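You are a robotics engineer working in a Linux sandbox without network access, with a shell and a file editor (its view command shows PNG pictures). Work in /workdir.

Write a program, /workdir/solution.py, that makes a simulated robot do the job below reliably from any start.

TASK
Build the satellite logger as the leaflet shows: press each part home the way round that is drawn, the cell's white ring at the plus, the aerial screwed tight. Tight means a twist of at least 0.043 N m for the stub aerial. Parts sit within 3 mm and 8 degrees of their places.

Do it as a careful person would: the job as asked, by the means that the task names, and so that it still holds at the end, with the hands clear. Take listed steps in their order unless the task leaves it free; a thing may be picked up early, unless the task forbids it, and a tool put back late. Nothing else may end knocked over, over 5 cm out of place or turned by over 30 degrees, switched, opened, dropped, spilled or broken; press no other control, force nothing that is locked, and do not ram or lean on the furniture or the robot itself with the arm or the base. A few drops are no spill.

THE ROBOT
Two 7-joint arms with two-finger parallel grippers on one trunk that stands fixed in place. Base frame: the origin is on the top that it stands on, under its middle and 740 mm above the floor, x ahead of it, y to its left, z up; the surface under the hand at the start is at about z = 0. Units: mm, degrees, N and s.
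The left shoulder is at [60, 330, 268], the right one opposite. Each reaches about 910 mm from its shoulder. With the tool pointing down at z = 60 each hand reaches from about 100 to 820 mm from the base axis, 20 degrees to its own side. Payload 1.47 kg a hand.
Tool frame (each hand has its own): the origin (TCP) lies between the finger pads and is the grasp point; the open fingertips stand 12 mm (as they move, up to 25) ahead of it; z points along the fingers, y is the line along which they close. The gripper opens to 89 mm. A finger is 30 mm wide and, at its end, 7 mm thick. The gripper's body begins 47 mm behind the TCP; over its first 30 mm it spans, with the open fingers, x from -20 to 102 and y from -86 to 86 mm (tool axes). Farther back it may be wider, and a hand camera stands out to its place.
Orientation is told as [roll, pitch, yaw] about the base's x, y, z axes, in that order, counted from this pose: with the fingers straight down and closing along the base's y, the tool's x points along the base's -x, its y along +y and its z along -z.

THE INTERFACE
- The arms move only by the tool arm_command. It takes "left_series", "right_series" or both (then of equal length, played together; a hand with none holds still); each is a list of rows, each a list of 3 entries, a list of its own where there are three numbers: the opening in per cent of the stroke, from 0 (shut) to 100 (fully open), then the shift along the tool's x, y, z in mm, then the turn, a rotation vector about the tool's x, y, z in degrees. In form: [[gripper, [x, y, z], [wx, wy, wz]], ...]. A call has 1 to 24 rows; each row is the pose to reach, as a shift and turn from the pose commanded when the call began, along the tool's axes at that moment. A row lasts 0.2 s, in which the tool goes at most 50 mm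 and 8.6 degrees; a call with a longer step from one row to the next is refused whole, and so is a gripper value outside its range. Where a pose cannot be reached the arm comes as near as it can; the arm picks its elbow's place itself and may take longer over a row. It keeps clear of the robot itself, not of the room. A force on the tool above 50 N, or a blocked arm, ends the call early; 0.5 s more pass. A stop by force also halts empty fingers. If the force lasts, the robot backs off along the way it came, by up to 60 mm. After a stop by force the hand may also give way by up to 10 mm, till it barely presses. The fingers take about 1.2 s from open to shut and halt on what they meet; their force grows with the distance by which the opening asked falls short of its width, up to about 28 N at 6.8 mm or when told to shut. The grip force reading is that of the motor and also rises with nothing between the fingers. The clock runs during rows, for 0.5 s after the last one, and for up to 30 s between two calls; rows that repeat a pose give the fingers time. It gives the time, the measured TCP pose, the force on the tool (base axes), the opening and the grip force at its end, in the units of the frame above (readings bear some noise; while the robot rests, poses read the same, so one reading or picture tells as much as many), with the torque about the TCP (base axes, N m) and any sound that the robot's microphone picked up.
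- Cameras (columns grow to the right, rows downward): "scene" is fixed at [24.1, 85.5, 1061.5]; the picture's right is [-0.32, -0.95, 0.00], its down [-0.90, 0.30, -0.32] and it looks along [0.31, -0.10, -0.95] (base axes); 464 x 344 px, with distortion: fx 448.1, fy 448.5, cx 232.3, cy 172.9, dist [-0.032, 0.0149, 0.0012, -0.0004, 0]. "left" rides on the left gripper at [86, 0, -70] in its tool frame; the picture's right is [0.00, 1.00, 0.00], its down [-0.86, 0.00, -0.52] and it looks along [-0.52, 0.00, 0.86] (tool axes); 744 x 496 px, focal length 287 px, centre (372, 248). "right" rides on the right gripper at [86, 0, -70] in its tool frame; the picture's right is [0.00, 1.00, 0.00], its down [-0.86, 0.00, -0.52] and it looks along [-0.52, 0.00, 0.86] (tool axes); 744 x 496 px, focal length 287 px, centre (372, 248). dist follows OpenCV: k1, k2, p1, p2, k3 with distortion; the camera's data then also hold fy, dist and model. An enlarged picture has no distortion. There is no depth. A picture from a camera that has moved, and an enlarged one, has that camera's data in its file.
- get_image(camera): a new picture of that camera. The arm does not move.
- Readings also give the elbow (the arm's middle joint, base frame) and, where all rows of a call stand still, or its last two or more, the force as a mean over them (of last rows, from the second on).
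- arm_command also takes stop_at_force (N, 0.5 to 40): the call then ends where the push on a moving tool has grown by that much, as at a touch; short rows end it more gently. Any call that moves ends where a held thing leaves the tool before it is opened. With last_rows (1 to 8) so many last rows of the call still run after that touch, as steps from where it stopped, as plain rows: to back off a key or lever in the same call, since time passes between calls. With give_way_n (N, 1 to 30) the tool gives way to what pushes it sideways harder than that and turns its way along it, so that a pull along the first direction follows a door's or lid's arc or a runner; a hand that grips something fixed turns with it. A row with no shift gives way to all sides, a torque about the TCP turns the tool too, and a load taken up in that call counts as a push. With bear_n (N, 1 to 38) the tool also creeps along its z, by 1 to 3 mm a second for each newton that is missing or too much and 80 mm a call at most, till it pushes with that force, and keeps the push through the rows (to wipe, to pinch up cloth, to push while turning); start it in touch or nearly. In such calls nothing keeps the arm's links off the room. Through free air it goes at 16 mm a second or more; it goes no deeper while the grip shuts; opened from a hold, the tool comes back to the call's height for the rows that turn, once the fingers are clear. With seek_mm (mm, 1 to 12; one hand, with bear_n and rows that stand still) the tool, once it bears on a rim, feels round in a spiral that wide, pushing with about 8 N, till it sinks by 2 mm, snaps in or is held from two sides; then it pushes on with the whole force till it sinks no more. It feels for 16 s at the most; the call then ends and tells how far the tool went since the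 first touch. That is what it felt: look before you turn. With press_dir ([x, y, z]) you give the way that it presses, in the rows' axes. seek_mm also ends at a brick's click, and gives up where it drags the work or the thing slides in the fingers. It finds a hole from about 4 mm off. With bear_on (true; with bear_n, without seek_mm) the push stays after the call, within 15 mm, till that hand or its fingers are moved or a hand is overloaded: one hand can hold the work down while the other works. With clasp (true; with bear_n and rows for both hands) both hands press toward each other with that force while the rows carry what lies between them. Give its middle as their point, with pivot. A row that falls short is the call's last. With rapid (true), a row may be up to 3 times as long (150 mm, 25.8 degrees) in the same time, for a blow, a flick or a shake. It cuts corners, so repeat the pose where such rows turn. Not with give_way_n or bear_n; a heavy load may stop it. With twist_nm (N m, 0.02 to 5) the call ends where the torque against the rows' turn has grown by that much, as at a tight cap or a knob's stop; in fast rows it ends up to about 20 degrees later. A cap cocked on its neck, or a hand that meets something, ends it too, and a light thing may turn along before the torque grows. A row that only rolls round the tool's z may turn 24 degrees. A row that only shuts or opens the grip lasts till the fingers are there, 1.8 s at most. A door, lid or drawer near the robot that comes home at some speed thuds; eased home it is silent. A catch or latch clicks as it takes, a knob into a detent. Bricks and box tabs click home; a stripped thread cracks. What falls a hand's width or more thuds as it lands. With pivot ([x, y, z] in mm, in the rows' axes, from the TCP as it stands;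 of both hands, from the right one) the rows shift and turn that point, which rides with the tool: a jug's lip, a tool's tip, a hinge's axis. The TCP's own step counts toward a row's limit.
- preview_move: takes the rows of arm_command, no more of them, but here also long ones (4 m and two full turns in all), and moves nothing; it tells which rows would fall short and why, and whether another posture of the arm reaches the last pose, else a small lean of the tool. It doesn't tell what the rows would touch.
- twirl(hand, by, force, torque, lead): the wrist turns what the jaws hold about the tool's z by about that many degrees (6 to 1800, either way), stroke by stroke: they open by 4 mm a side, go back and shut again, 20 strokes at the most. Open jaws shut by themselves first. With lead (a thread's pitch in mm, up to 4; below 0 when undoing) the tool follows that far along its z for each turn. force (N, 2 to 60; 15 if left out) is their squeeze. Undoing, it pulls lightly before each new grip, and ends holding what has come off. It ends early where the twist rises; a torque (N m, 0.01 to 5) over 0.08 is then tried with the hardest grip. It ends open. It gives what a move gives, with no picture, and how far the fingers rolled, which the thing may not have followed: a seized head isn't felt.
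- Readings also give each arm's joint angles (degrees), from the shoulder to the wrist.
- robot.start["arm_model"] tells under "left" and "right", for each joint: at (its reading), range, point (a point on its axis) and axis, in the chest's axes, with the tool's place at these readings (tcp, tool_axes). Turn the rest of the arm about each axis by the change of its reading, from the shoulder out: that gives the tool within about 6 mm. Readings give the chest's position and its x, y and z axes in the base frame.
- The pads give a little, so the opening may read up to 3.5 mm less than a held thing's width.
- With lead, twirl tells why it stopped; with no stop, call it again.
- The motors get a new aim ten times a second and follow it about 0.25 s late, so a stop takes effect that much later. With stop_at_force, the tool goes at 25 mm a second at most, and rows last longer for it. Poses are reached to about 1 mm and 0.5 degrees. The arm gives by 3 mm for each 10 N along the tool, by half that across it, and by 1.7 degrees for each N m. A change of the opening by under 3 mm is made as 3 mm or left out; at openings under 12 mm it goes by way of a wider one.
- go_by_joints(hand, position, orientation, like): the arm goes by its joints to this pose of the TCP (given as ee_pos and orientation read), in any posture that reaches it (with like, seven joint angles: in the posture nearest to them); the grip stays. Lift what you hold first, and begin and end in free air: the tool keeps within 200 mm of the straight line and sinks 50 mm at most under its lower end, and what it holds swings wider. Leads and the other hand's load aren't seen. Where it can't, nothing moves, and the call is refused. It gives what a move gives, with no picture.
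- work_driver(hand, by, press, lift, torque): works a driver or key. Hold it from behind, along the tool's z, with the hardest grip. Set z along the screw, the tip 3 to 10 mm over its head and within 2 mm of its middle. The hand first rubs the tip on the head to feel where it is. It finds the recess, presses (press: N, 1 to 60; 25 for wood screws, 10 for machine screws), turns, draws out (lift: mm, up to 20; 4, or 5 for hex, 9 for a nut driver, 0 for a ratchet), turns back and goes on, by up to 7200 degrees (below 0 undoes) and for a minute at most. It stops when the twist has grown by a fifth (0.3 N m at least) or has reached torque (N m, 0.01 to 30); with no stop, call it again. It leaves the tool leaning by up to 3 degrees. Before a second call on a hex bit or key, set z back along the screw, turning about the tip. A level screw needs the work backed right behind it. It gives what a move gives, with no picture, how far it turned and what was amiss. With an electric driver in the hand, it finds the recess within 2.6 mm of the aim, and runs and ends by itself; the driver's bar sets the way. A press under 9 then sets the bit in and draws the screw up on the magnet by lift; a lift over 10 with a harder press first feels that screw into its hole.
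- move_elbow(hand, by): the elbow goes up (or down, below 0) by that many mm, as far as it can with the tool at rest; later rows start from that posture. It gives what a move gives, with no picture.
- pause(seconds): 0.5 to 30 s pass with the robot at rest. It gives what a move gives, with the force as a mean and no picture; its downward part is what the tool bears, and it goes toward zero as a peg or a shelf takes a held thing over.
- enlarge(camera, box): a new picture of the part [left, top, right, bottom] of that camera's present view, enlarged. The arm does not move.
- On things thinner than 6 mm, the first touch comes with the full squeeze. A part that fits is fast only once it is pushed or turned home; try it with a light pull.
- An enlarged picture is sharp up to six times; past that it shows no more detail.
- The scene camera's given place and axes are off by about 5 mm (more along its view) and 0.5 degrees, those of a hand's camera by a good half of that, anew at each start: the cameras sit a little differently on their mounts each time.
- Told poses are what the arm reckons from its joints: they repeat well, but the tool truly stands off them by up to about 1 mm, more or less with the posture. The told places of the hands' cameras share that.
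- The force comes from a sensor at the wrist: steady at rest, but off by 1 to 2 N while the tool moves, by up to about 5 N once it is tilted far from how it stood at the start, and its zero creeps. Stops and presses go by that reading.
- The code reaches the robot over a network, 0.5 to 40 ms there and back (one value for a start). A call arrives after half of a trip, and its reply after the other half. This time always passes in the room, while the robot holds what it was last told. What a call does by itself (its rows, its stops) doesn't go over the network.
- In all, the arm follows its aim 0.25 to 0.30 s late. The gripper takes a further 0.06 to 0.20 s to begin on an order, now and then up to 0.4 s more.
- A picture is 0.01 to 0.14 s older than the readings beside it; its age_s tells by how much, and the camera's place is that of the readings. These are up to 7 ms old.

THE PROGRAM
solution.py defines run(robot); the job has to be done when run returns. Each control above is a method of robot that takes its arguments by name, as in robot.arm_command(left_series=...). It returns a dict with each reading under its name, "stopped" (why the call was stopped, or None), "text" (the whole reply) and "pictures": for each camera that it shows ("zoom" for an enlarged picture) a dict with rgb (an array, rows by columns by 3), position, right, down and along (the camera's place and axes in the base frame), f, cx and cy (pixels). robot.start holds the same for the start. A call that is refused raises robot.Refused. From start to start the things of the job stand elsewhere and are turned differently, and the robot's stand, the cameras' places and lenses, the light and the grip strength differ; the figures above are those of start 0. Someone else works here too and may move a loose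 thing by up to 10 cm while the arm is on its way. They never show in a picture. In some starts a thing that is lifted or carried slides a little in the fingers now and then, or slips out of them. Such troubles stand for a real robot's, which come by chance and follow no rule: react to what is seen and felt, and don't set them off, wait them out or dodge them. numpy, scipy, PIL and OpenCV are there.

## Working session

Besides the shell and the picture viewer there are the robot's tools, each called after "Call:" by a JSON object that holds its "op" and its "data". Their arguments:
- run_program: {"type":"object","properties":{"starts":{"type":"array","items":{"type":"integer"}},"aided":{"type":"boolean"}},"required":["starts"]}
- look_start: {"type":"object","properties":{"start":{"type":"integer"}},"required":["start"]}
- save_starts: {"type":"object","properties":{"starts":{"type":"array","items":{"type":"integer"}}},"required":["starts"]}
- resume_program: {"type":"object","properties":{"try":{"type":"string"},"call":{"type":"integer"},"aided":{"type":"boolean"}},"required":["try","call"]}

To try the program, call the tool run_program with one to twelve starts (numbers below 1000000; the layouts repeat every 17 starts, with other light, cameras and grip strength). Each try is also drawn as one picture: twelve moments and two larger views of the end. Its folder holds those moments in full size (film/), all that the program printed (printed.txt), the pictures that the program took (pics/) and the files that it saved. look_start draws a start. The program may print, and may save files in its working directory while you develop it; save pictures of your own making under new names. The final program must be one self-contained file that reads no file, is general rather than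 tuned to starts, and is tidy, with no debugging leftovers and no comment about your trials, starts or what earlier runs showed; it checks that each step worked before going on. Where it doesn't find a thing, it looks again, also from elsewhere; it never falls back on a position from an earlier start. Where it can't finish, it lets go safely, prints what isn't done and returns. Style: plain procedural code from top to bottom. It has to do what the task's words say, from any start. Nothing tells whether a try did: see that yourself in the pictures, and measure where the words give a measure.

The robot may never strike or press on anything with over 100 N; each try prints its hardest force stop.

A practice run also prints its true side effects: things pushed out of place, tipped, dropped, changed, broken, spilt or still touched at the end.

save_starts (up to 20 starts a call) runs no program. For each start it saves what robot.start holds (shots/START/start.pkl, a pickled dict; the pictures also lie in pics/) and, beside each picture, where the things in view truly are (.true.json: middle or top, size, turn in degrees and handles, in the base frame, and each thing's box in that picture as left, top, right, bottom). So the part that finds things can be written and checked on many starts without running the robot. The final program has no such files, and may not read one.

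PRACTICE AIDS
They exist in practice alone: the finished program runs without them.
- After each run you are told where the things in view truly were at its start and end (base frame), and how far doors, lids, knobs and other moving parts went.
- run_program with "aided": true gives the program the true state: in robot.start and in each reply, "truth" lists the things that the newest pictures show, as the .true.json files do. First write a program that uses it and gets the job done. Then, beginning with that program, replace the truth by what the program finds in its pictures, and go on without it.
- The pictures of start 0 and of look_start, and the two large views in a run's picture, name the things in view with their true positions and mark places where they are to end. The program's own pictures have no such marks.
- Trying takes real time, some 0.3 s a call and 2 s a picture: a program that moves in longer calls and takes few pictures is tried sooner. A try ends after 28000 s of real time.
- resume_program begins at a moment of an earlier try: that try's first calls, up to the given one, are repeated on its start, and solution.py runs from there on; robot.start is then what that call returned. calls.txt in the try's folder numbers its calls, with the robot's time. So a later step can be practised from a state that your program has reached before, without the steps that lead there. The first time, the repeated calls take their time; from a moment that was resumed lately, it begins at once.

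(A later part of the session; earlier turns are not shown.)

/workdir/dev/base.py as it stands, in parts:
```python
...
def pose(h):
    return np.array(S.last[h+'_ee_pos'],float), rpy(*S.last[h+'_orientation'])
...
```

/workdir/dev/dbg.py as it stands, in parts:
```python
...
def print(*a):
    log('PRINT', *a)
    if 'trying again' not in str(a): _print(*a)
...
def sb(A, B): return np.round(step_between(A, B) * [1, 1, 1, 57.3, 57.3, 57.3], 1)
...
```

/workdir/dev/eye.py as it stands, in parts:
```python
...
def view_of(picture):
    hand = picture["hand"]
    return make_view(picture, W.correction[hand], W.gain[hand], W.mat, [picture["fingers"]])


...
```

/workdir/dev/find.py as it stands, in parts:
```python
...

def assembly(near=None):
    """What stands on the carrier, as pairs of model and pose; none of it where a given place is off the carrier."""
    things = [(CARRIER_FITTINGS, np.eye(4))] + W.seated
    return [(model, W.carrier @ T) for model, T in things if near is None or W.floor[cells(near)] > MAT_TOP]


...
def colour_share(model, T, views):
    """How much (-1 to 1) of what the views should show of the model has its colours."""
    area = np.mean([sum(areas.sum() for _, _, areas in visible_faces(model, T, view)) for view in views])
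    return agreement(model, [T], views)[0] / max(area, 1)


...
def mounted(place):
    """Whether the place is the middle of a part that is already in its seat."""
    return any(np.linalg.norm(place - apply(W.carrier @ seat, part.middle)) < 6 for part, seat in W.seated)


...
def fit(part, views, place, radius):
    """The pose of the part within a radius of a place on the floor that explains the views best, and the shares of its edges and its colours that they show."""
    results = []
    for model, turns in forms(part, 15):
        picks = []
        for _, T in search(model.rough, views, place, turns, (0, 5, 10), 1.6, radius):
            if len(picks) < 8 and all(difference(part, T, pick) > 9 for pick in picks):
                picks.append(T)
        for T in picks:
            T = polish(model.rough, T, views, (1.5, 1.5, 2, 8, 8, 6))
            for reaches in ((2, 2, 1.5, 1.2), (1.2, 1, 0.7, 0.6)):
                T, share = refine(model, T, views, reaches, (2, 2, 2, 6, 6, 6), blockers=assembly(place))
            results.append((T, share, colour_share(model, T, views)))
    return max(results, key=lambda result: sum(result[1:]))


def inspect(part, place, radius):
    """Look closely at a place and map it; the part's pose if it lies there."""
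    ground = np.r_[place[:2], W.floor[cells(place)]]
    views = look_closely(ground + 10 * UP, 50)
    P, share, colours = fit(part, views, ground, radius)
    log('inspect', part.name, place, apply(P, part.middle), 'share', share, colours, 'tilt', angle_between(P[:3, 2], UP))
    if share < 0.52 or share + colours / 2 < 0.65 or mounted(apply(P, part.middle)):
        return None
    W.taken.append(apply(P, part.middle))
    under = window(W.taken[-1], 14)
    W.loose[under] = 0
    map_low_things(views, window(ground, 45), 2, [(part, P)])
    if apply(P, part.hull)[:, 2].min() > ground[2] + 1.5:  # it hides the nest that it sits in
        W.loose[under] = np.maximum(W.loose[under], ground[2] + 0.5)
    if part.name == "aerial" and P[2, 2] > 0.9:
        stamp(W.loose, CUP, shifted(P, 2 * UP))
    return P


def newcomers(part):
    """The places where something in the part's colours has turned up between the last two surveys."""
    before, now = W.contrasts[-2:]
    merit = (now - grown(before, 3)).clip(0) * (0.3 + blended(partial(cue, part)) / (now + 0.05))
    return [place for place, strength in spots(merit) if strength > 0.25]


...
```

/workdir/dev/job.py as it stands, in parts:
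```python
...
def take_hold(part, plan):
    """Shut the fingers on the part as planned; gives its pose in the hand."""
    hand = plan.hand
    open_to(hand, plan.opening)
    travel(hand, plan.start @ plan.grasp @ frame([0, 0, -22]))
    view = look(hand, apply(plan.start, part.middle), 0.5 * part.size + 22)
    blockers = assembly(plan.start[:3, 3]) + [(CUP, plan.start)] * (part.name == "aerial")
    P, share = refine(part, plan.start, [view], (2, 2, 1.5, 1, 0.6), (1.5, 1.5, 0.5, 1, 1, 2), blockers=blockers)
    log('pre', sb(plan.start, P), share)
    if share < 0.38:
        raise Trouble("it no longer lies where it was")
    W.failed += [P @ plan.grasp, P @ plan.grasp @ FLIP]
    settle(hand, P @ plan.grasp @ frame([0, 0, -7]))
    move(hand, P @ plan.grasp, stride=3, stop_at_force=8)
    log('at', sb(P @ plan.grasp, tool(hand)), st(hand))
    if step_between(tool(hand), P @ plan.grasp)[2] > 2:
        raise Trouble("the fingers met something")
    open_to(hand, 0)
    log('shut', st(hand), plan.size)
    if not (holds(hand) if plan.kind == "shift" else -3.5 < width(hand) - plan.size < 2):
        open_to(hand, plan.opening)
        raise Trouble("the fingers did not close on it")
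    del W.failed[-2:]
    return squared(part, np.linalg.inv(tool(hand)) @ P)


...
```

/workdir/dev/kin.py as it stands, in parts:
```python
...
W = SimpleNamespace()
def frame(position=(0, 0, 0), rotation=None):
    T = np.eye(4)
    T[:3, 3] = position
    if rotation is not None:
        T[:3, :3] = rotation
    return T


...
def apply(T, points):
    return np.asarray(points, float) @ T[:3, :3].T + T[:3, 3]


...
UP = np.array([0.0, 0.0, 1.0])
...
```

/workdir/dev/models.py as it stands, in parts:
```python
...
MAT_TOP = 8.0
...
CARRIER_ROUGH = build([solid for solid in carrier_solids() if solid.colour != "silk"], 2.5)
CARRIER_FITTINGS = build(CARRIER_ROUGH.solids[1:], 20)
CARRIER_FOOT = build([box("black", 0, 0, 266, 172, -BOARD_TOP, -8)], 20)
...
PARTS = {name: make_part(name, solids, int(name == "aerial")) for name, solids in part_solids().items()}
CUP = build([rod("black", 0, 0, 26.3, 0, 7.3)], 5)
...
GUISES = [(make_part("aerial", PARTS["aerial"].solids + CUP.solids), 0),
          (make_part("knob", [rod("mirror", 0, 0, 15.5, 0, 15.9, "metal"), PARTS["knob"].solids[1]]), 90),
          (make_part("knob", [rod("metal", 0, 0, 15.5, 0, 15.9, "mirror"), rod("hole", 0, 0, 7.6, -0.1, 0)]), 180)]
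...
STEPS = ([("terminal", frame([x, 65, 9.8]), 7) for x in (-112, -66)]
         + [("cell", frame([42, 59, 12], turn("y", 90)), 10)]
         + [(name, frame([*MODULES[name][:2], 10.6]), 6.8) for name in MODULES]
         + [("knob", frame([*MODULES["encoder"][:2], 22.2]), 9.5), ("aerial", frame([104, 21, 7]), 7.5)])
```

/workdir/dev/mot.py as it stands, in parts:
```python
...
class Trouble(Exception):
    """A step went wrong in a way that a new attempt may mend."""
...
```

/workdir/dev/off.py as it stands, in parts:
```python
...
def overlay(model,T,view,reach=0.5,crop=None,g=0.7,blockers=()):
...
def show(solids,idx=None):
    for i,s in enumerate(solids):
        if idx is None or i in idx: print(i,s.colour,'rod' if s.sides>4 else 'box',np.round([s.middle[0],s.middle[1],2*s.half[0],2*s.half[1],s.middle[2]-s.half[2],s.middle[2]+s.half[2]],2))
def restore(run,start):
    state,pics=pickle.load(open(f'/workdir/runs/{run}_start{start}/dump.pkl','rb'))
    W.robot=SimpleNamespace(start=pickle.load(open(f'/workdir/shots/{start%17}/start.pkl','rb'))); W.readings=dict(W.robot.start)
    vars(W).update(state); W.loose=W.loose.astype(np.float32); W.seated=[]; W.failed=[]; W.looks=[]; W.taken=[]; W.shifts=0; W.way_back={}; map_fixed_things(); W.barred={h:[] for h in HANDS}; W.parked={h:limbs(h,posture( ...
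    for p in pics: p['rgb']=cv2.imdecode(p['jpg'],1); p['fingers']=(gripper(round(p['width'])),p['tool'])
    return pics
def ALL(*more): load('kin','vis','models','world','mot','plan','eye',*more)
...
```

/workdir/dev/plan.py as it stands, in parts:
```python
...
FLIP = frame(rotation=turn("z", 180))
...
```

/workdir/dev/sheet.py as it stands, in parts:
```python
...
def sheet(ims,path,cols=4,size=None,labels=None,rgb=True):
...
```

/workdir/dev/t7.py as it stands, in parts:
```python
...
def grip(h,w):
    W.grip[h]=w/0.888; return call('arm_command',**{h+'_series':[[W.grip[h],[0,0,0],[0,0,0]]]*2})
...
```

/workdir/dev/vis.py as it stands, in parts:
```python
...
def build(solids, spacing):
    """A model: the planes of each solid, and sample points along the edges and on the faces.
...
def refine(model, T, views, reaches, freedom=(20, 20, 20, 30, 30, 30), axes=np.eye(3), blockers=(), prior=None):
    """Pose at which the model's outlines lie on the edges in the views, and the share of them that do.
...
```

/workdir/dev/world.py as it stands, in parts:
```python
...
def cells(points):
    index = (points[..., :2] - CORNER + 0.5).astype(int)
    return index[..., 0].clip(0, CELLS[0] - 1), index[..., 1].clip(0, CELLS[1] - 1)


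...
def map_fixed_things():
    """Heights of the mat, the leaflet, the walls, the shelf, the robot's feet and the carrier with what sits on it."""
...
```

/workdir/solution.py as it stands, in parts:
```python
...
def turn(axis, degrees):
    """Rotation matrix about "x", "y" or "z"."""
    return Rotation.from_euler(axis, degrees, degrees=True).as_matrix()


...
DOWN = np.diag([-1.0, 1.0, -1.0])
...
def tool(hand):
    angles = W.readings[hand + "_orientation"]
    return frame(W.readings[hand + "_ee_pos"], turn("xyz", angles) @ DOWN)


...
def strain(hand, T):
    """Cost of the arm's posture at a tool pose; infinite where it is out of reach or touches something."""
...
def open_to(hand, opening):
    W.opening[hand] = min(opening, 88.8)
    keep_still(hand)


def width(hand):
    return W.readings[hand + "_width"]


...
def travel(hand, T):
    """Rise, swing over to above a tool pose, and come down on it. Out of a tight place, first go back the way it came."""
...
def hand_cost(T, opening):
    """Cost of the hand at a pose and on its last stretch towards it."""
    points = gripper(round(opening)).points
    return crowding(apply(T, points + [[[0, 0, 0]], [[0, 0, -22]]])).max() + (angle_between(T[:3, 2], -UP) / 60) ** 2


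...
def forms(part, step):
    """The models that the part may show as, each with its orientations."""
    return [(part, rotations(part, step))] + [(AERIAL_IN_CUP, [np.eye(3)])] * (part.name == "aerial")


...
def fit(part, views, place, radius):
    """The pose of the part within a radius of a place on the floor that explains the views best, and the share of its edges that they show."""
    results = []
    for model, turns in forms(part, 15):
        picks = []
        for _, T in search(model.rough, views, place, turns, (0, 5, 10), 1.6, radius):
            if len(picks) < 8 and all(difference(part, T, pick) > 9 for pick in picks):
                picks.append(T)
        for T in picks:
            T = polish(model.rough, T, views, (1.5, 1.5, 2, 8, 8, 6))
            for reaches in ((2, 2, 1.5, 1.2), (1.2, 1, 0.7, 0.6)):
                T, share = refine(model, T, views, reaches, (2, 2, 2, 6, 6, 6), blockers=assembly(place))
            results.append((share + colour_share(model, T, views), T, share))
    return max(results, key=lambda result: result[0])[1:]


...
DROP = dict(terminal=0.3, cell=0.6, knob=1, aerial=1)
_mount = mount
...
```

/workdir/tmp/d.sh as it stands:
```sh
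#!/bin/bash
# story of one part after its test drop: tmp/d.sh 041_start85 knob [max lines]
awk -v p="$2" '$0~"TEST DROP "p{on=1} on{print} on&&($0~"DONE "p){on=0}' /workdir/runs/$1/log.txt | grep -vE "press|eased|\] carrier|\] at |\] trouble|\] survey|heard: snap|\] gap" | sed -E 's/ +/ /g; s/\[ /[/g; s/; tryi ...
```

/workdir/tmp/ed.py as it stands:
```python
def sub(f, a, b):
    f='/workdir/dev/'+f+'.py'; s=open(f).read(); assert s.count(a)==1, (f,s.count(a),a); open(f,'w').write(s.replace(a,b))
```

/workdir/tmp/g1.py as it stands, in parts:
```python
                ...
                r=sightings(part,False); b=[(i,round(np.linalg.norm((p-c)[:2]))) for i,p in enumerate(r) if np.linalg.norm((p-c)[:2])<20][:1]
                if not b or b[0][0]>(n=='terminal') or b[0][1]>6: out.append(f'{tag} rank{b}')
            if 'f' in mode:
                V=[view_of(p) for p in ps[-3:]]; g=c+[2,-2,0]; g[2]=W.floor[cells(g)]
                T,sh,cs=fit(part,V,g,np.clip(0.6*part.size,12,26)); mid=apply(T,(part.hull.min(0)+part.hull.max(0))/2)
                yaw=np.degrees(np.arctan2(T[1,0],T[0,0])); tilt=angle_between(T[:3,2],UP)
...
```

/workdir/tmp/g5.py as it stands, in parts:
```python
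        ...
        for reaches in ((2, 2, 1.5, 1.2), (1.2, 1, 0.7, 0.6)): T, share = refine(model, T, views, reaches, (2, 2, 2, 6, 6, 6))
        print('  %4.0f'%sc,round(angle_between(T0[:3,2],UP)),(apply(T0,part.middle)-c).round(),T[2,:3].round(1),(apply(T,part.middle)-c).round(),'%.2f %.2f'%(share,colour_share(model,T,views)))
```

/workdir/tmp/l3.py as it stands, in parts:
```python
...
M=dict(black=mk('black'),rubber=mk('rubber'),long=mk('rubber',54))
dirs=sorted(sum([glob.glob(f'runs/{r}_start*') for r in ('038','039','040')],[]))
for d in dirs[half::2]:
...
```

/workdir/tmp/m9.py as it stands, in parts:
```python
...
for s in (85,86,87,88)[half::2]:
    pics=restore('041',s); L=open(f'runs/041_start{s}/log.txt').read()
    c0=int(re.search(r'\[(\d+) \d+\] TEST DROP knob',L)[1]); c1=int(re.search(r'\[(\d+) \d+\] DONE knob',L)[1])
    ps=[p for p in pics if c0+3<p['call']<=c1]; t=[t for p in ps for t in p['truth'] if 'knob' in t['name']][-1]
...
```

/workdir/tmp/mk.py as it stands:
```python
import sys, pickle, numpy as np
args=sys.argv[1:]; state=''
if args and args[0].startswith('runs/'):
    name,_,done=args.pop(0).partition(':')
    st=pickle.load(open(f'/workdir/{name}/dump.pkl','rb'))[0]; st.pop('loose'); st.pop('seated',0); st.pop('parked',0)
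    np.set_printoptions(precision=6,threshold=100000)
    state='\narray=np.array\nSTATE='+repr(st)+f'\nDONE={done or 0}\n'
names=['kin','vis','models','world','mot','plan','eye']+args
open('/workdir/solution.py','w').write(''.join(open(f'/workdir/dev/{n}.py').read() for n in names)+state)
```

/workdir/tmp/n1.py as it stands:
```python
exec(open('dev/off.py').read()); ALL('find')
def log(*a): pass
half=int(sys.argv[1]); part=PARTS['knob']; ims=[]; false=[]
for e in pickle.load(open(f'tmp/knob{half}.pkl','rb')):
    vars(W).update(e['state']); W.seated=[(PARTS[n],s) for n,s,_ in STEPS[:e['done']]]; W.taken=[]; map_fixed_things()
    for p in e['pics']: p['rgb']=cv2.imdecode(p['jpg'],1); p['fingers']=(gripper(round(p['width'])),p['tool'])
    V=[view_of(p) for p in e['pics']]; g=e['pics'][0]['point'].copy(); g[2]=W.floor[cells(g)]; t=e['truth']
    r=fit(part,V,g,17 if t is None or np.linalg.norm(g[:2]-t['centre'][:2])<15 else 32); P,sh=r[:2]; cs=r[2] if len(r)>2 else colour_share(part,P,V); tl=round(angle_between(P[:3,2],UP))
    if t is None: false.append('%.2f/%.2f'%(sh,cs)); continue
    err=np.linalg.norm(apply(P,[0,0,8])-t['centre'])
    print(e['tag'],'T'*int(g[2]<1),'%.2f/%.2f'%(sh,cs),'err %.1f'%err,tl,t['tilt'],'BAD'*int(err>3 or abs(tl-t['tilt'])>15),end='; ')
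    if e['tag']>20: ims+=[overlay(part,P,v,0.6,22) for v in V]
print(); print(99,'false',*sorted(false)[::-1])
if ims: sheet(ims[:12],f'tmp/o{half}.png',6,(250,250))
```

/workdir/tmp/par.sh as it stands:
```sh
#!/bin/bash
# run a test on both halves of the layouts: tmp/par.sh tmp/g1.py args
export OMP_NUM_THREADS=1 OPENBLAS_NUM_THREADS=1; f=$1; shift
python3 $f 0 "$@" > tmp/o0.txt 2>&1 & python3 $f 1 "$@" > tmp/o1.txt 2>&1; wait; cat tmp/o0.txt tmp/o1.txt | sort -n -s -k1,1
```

View /workdir/tmp/o.png

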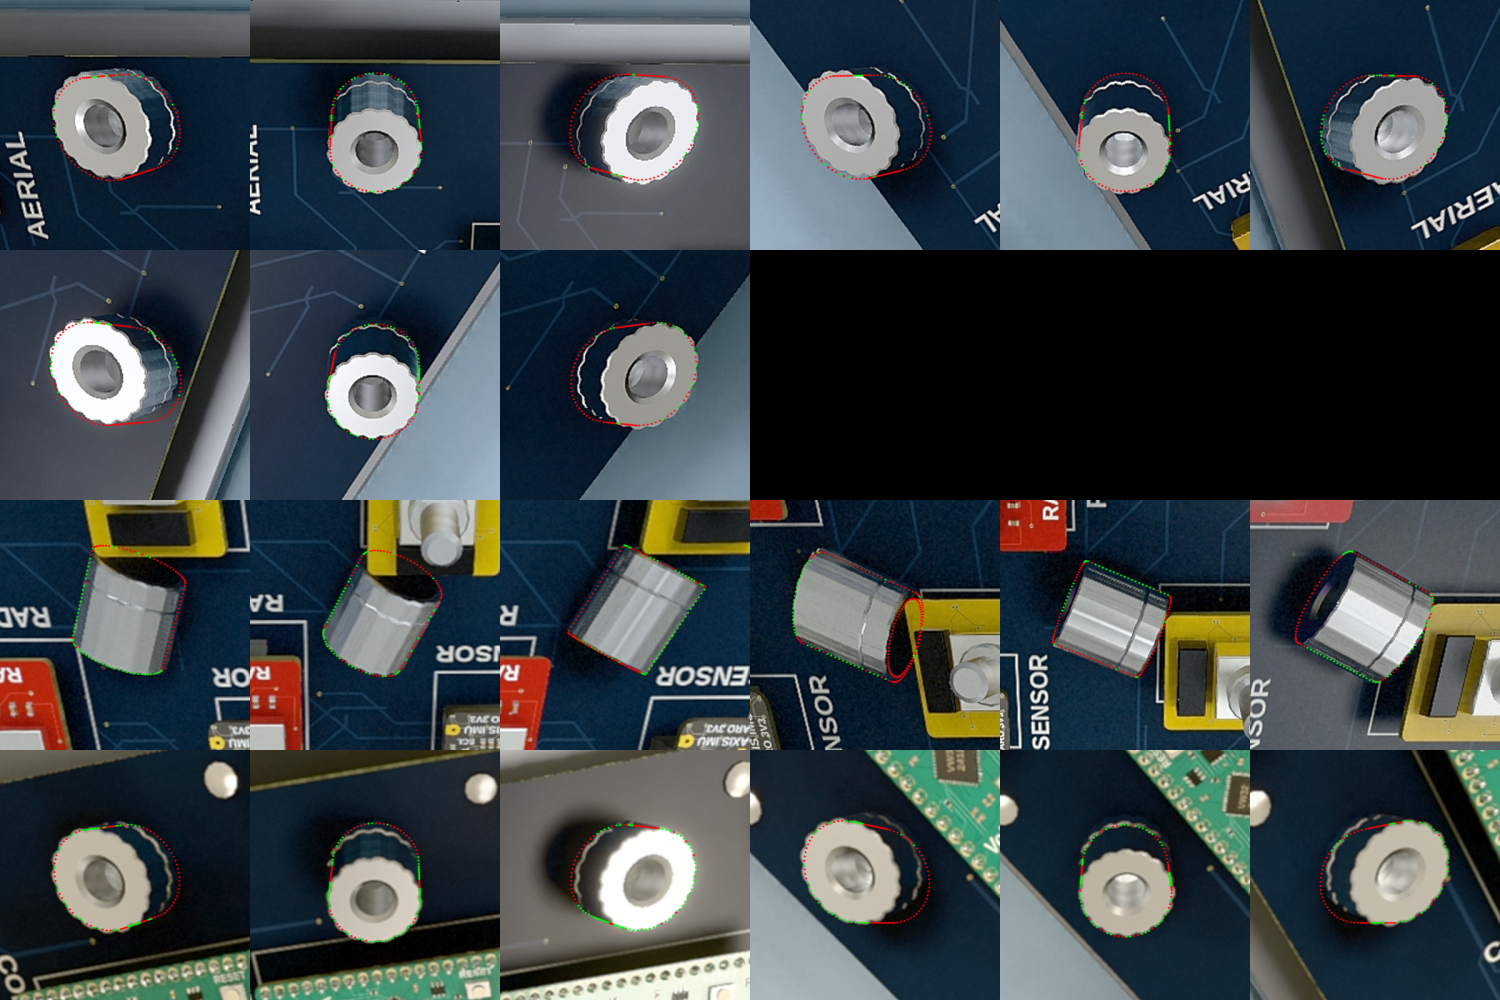

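```bash
cd /workdir && sed -i "s|if t is None: false.append('%.2f/%.2f'%(sh,cs)); continue|if t is None: false.append('%.2f/%.2f'%(sh,cs)+(str(apply(np.linalg.inv(W.carrier)@P,part.middle))+str(tl) if sh>0.45 else '')); continue|" tmp/n1.py && tmp/par.sh tmp/n1.py | grep false | cut -c1-200
```

```text
99 false 0.82/0.58[-82.66 -37.48   8.79]90 0.46/0.10[ 32.16 -37.01   7.8 ]34 0.42/-0.01 0.37/0.23 0.32/0.21 0.27/0.31 0.24/0.21 0.23/0.04 0.22/0.19 0.21/0.33 0.21/0.30 0.21/0.09 0.21/-0.00 0.19/0.32 0
99 false 0.47/-0.05[-84.11  42.91  10.81]73 0.31/0.61 0.30/0.05 0.27/-0.10 0.26/0.21 0.22/0.24 0.21/0.14 0.20/0.29 0.19/0.32 0.19/0.10 0.18/0.34 0.18/0.32 0.18/0.29 0.16/0.31 0.16/0.30 0.16/0.27 0.15/
```

```bash
cd /workdir && python3 - <<'EOF'
exec(open('/workdir/tmp/ed.py').read())
sub('find','''    """Whether the place is the middle of a part that is already in its seat."""
    return any(np.linalg.norm(place - apply(W.carrier @ seat, part.middle)) < 6 for part, seat in W.seated)''',
'''    """Whether the place lies within a part that is already in its seat."""
    return any((np.abs(apply(np.linalg.inv(W.carrier @ seat), place) - part.grip.middle) < part.grip.half.clip(6)).all() for part, seat in W.seated)''')
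sub('find','''    """The pose of the part within a radius of a place on the floor that explains the views best, and the shares of its edges and its colours that they show."""''',
'''    """The model and pose of the part near a place on the floor that explain the views best, and the shares of its edges and colours seen."""''')
sub('find','''            results.append((T, share, colour_share(model, T, views)))
    return max(results, key=lambda result: sum(result[1:]))''','''            results.append((model, T, share, colour_share(model, T, views)))
    return max(results, key=lambda result: sum(result[2:]))''')
sub('find','    P, share, colours = fit(','    W.guise, P, share, colours = fit(')
sub('job','''    blockers = assembly(plan.start[:3, 3]) + [(CUP, plan.start)] * (part.name == "aerial")
    P, share = refine(part, plan.start, [view], (2, 2, 1.5, 1, 0.6), (1.5, 1.5, 0.5, 1, 1, 2), blockers=blockers)
    log('pre', sb(plan.start, P), share)
    if share < 0.38:
        raise Trouble("it no longer lies where it was")
    W.failed += [P @ plan.grasp, P @ plan.grasp @ FLIP]
''','''    P, share = refine(W.guise, plan.start, [view], (2, 2, 1.5, 1, 0.6), (1.5, 1.5, 0.5, 1, 1, 2), blockers=assembly(plan.start[:3, 3]))
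    log('pre', sb(plan.start, P), share)
    W.failed += [P @ plan.grasp, P @ plan.grasp @ FLIP]
    if share < 0.38:
        raise Trouble("it no longer lies where it was")
''')
sub('find','''def assembly(near=None):
    """What stands on the carrier, as pairs of model and pose; none of it where a given place is off the carrier."""
    things = [(CARRIER_FITTINGS, np.eye(4))] + W.seated
    return [(model, W.carrier @ T) for model, T in things if near is None or W.floor[cells(near)] > MAT_TOP]
''','''def assembly():
    """What stands on the carrier, as pairs of model and pose."""
    return [(model, W.carrier @ T) for model, T in [(CARRIER_FITTINGS, np.eye(4))] + W.seated]


def in_the_way(place):
    """What may hide something at a place: on the carrier, what stands there; beside it, the board."""
    return assembly() if W.floor[cells(place)] > MAT_TOP else [(CARRIER_BOARD, W.carrier)]
''')
sub('find','blockers=assembly(place)','blockers=in_the_way(apply(T, part.middle))')
sub('job','blockers=assembly(plan.start[:3, 3])','blockers=in_the_way(apply(plan.start, part.middle))')
sub('models','CARRIER_FITTINGS = build(CARRIER_ROUGH.solids[1:], 20)','CARRIER_BOARD, CARRIER_FITTINGS = build(CARRIER_ROUGH.solids[:1], 20), build(CARRIER_ROUGH.solids[1:], 20)')
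EOF
sed -i 's/T,sh,cs=fit(/_,T,sh,cs=fit(/' tmp/g1.py; sed -i 's/P,sh=r\[:2\]; cs=r\[2\] if len(r)>2 else colour_share(part,P,V);/mod,P,sh,cs=r;/' tmp/n1.py
cat > tmp/n2.py <<'EOF'
exec(open('dev/off.py').read()); ALL('find')
import re,glob
def log(*a): pass
half=int(sys.argv[1]); ims=[]
if half:
  pics=restore('041',87); W.seated=[(PARTS[n],s) for n,s,_ in STEPS[:1]]; map_fixed_things(); part=PARTS['terminal']
  _,P,sh,cs=fit(part,[view_of(p) for p in pics if 241<p['call']<=250],np.array([403,145,8.]),15); print(sh,cs,apply(P,part.middle))
  for c in (257,274):
    v=view_of([p for p in pics if p['call']==c][0]); B=in_the_way(apply(P,part.middle))
    print(c,[refine(part,P,[v],(2,2,1.5,1,0.6),(1.5,1.5,0.5,1,1,2),blockers=b)[1] for b in ([],B,[(CARRIER_FOOT,W.carrier)])]); ims.append(overlay(part,P,v,0.6,40,blockers=B))
  sheet(ims,'tmp/o.png',2,(400,400))
for d in sorted(sum([glob.glob(f'runs/{r}_start*') for r in ('038','039','040')],[]))[half::2]:
    run,s=d[5:8],int(d.split('start')[1]); L=open(d+'/log.txt').read()
    if 'DONE knob' not in L: continue
    pics=restore(run,s)
    for m in re.finditer(r'\[(\d+) \d+\] (pre) ',L[L.index('DONE knob'):]):
        p=[p for p in pics if p['call']==int(m[1])][0]; v=view_of(p); T=p['tool']
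        tr=[t for t in p['truth'] if 'aerial' in t['name']][0]; G=frame(np.array(tr['centre'])-27.5*UP)
        a=refine(PARTS['aerial'],G,[v],(2,2,1.5,1,0.6),(1.5,1.5,0.5,1,1,2),blockers=[(CUP,G)]); b=refine(GUISES[0][0],G,[v],(2,2,1.5,1,0.6),(1.5,1.5,0.5,1,1,2))
        print(s,'%.2f %.2f'%(a[1],b[1]),(apply(b[0],[0,0,20])-apply(a[0],[0,0,20]))@T[:3,:3],end='; ')
print()
EOF
tmp/par.sh tmp/n2.py
```

```text
0.8198776499399606 0.8850617990233423 [402.47 143.79  13.92]
58 0.81 0.86 [-0.09  0.02  0.03]; 61 0.76 0.84 [-0.14  0.02  0.08]; 65 0.81 0.87 [-0.18 -0.02  0.08]; 69 0.83 0.89 [-0.14  0.02  0.05]; 69 0.88 0.92 [-0.26 -0.01  0.19]; 71 0.78 0.86 [-0.16  0.01  0.07]; 73 0.78 0.85 [-0.23  0.02  0.13]; 77 0.82 0.88 [-0.2  -0.01  0.09]; 84 0.86 0.89 [-0.18 -0.01  0.08]; 
59 0.85 0.89 [-0.18 -0.01  0.14]; 62 0.79 0.84 [-0.14 -0.06  0.07]; 68 0.85 0.89 [-0.19 -0.    0.08]; 70 0.80 0.86 [-0.13  0.01  0.02]; 72 0.79 0.87 [-0.24  0.03  0.16]; 74 0.81 0.87 [-0.24 -0.01  0.14]; 83 0.91 0.93 [-0.29  0.02  0.14]; 
257 [0.300187333843308, 0.48321163975446774, 0.44823816577714926]
274 [0.3069499817682178, 0.4803184100254384, 0.4441975810741766]
```

View /workdir/tmp/o.png

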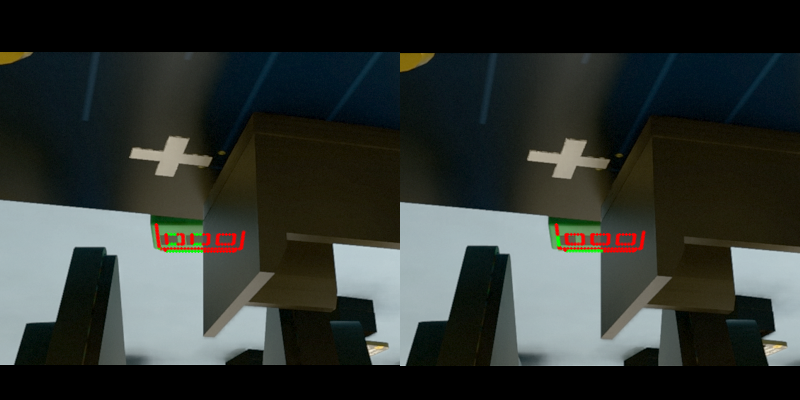

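```bash
cd /workdir && python3 - <<'EOF'
exec(open('/workdir/tmp/ed.py').read())
sub('find','''def assembly():
    """What stands on the carrier, as pairs of model and pose."""
    return [(model, W.carrier @ T) for model, T in [(CARRIER_FITTINGS, np.eye(4))] + W.seated]


def in_the_way(place):
    """What may hide something at a place: on the carrier, what stands there; beside it, the board."""
    return assembly() if W.floor[cells(place)] > MAT_TOP else [(CARRIER_BOARD, W.carrier)]
''','''def assembly(carrier=CARRIER_FITTINGS):
    """A model of the carrier and the parts that sit on it, as pairs of model and pose."""
    return [(model, W.carrier @ T) for model, T in [(carrier, np.eye(4))] + W.seated]
''')
sub('find','blockers=in_the_way(apply(T, part.middle))','blockers=blockers')
sub('find','''    results = []
    for model, turns in forms(part, 15):''','''    results, blockers = [], assembly() if place[2] > MAT_TOP else []
    for model, turns in forms(part, 15):''')
sub('job','blockers=in_the_way(apply(plan.start, part.middle))','blockers=assembly(CARRIER_ROUGH)')
sub('models','CARRIER_BOARD, CARRIER_FITTINGS = build(CARRIER_ROUGH.solids[:1], 20), build(CARRIER_ROUGH.solids[1:], 20)','CARRIER_FITTINGS = build(CARRIER_ROUGH.solids[1:], 20)')
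EOF
cat > dev/drop.py <<'EOF'

# dev only: lets chosen parts fall several times, to practise the recovery
RNG = np.random.default_rng(int(time.time()))
DROPS = dict(controller=2, knob=3, aerial=1)
STEPS = [s for s in STEPS if s[0] in ('controller', 'encoder', 'knob', 'aerial')]
class Dropped(Exception): pass
def enter(part, plan, held, seat, entry, _enter=enter):
    if not DROPS.get(part.name): return _enter(part, plan, held, seat, entry)
    DROPS[part.name] -= 1; hand = plan.hand
    for _ in range(200):
        t = RNG.uniform(0.0, 0.8)
        place = (1 - t) * tool(hand)[:3, 3] + t * (W.carrier @ seat)[:3, 3] + RNG.normal(size=3) * 40; place[2] = 130
        T = frame(place, turn('z', RNG.uniform(0, 360)) @ turn('y', RNG.uniform(-50, 50)) @ turn('x', RNG.uniform(-25, 25)) @ DOWN)
        if strain(hand, T) + hand_cost(T, 40) < 3: break
    travel(hand, T)
    log('TEST DROP', part.name, place, 'over carrier', W.floor[cells(place)] > 10)
    open_to(hand, width(hand) + 14); open_to(hand, 0)
    raise Trouble('test drop')
def mount(part, seat, entry, _mount=mount):
    try: _mount(part, seat, entry)
    except Lost as e:
        print('FAILED', part.name, e); W.seated.append((part, seat))
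EOF
python3 tmp/mk.py find dbg job drop && python3 -c "
import runpy; runpy.run_path('solution.py')" && rm -f log.txt
```

```text
(no output)
```

Call:
{"op": "run_program", "data": {"starts": [89,90], "aided": true}}

```text
start 89: the program ran to its end; ended at 4034 s after 2195 calls; force stops 0; side effects: none; picture: runs/042_start89/film.png
truly, at the start (base frame, mm): carrier board middle [358.0, -22.0, 29.0], turned 176.0 degrees; logger controller middle [60.0, 192.0, 6.0], turned 9.0 degrees; logger display middle [253.0, 177.0, 18.0], turned -90.0 degrees; satellite receiver middle [211.0, 120.0, 16.0], turned -166.0 degrees; motion sensor middle [333.0, 107.0, 18.0], turned -90.0 degrees; memory module middle [385.0, 263.0, 14.0], turned -47.0 degrees; radio module middle [280.0, 299.0, 15.0], turned 48.0 degrees; charging module middle [146.0, -132.0, 6.0], turned -149.0 degrees; menu encoder middle [148.0, -182.0, 13.0], turned -178.0 degrees; screw terminal middle [454.0, -235.0, 15.0], turned 121.0 degrees; screw terminal middle [259.0, -375.0, 15.0], turned 66.0 degrees; menu knob middle [225.0, -448.0, 16.0], turned 32.0 degrees; stub aerial middle [323.0, -383.0, 36.0], turned -90.0 degrees; logger cell middle [394.0, -293.0, 21.0], turned -90.0 degrees; leaflet middle [619.0, -78.0, 133.0], turned -89.0 degrees; logger work board middle [338.0, -68.0, 9.0], turned -90.0 degrees
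truly, at the end (base frame, mm): carrier board middle [356.0, -22.0, 29.0], turned 176.0 degrees; logger controller middle [436.0, -54.0, 40.0], turned 176.0 degrees; logger display middle [253.0, 177.0, 18.0], turned -90.0 degrees; satellite receiver middle [211.0, 120.0, 16.0], turned -166.0 degrees; motion sensor middle [333.0, 107.0, 18.0], turned -90.0 degrees; memory module middle [385.0, 263.0, 14.0], turned -47.0 degrees; radio module middle [280.0, 299.0, 15.0], turned 48.0 degrees; charging module middle [146.0, -132.0, 6.0], turned -149.0 degrees; menu encoder middle [327.0, 20.0, 49.0], turned 176.0 degrees; menu knob middle [327.0, 20.0, 62.0], turned 39.0 degrees; stub aerial middle [277.0, -43.0, 38.0], turned 41.0 degrees; logger cell middle [394.0, -293.0, 21.0], turned -90.0 degrees; leaflet middle [636.0, -83.0, 133.0], turned -87.0 degrees; logger work board middle [338.0, -68.0, 9.0], turned -90.0 degrees
FAILED aerial it is nowhere to be seen

start 90: the program ran to its end; ended at 1776 s after 978 calls; force stops 0; side effects: none; picture: runs/042_start90/film.png
truly, at the start (base frame, mm): carrier board middle [308.0, -68.0, 29.0], turned -90.0 degrees; logger controller middle [203.0, 105.0, 14.0], turned -132.0 degrees; logger display middle [253.0, 177.0, 18.0], turned -90.0 degrees; satellite receiver middle [227.0, 299.0, 16.0], turned 109.0 degrees; motion sensor middle [333.0, 107.0, 18.0], turned -90.0 degrees; memory module middle [119.0, -40.0, 6.0], turned -125.0 degrees; radio module middle [292.0, 253.0, 15.0], turned -172.0 degrees; charging module middle [428.0, -346.0, 14.0], turned -104.0 degrees; menu encoder middle [218.0, -269.0, 16.0], turned 162.0 degrees; screw terminal middle [474.0, -92.0, 15.0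], turned 126.0 degrees; screw terminal middle [245.0, -329.0, 15.0], turned 92.0 degrees; menu knob middle [402.0, -385.0, 16.0], turned -36.0 degrees; stub aerial middle [323.0, -383.0, 36.0], turned -90.0 degrees; logger cell middle [394.0, -293.0, 21.0], turned -90.0 degrees; leaflet middle [613.0, -20.0, 133.0], turned -93.0 degrees; logger work board middle [338.0, -68.0, 9.0], turned -90.0 degrees
truly, at the end (base frame, mm): carrier board middle [308.0, -68.0, 29.0], turned -90.0 degrees; logger controller middle [335.0, 14.0, 40.0], turned -90.0 degrees; logger display middle [253.0, 177.0, 18.0], turned -90.0 degrees; satellite receiver middle [227.0, 299.0, 16.0], turned 109.0 degrees; motion sensor middle [333.0, 107.0, 18.0], turned -90.0 degrees; memory module middle [119.0, -40.0, 6.0], turned -125.0 degrees; radio module middle [292.0, 253.0, 15.0], turned -172.0 degrees; charging module middle [428.0, -346.0, 14.0], turned -104.0 degrees; menu encoder middle [268.0, -100.0, 49.0], turned -90.0 degrees; screw terminal middle [474.0, -92.0, 15.0], turned 126.0 degrees; screw terminal middle [245.0, -329.0, 15.0], turned 92.0 degrees; menu knob middle [495.0, -207.0, 8.0], turned 153.0 degrees; stub aerial middle [329.0, -172.0, 66.0], turned -135.0 degrees; logger cell middle [394.0, -292.0, 21.0], turned -90.0 degrees; logger work board middle [338.0, -68.0, 9.0], turned -90.0 degrees; leaflet middle [623.0, -15.0, 133.0], turned -94.0 degrees
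FAILED knob it is nowhere to be seen
```

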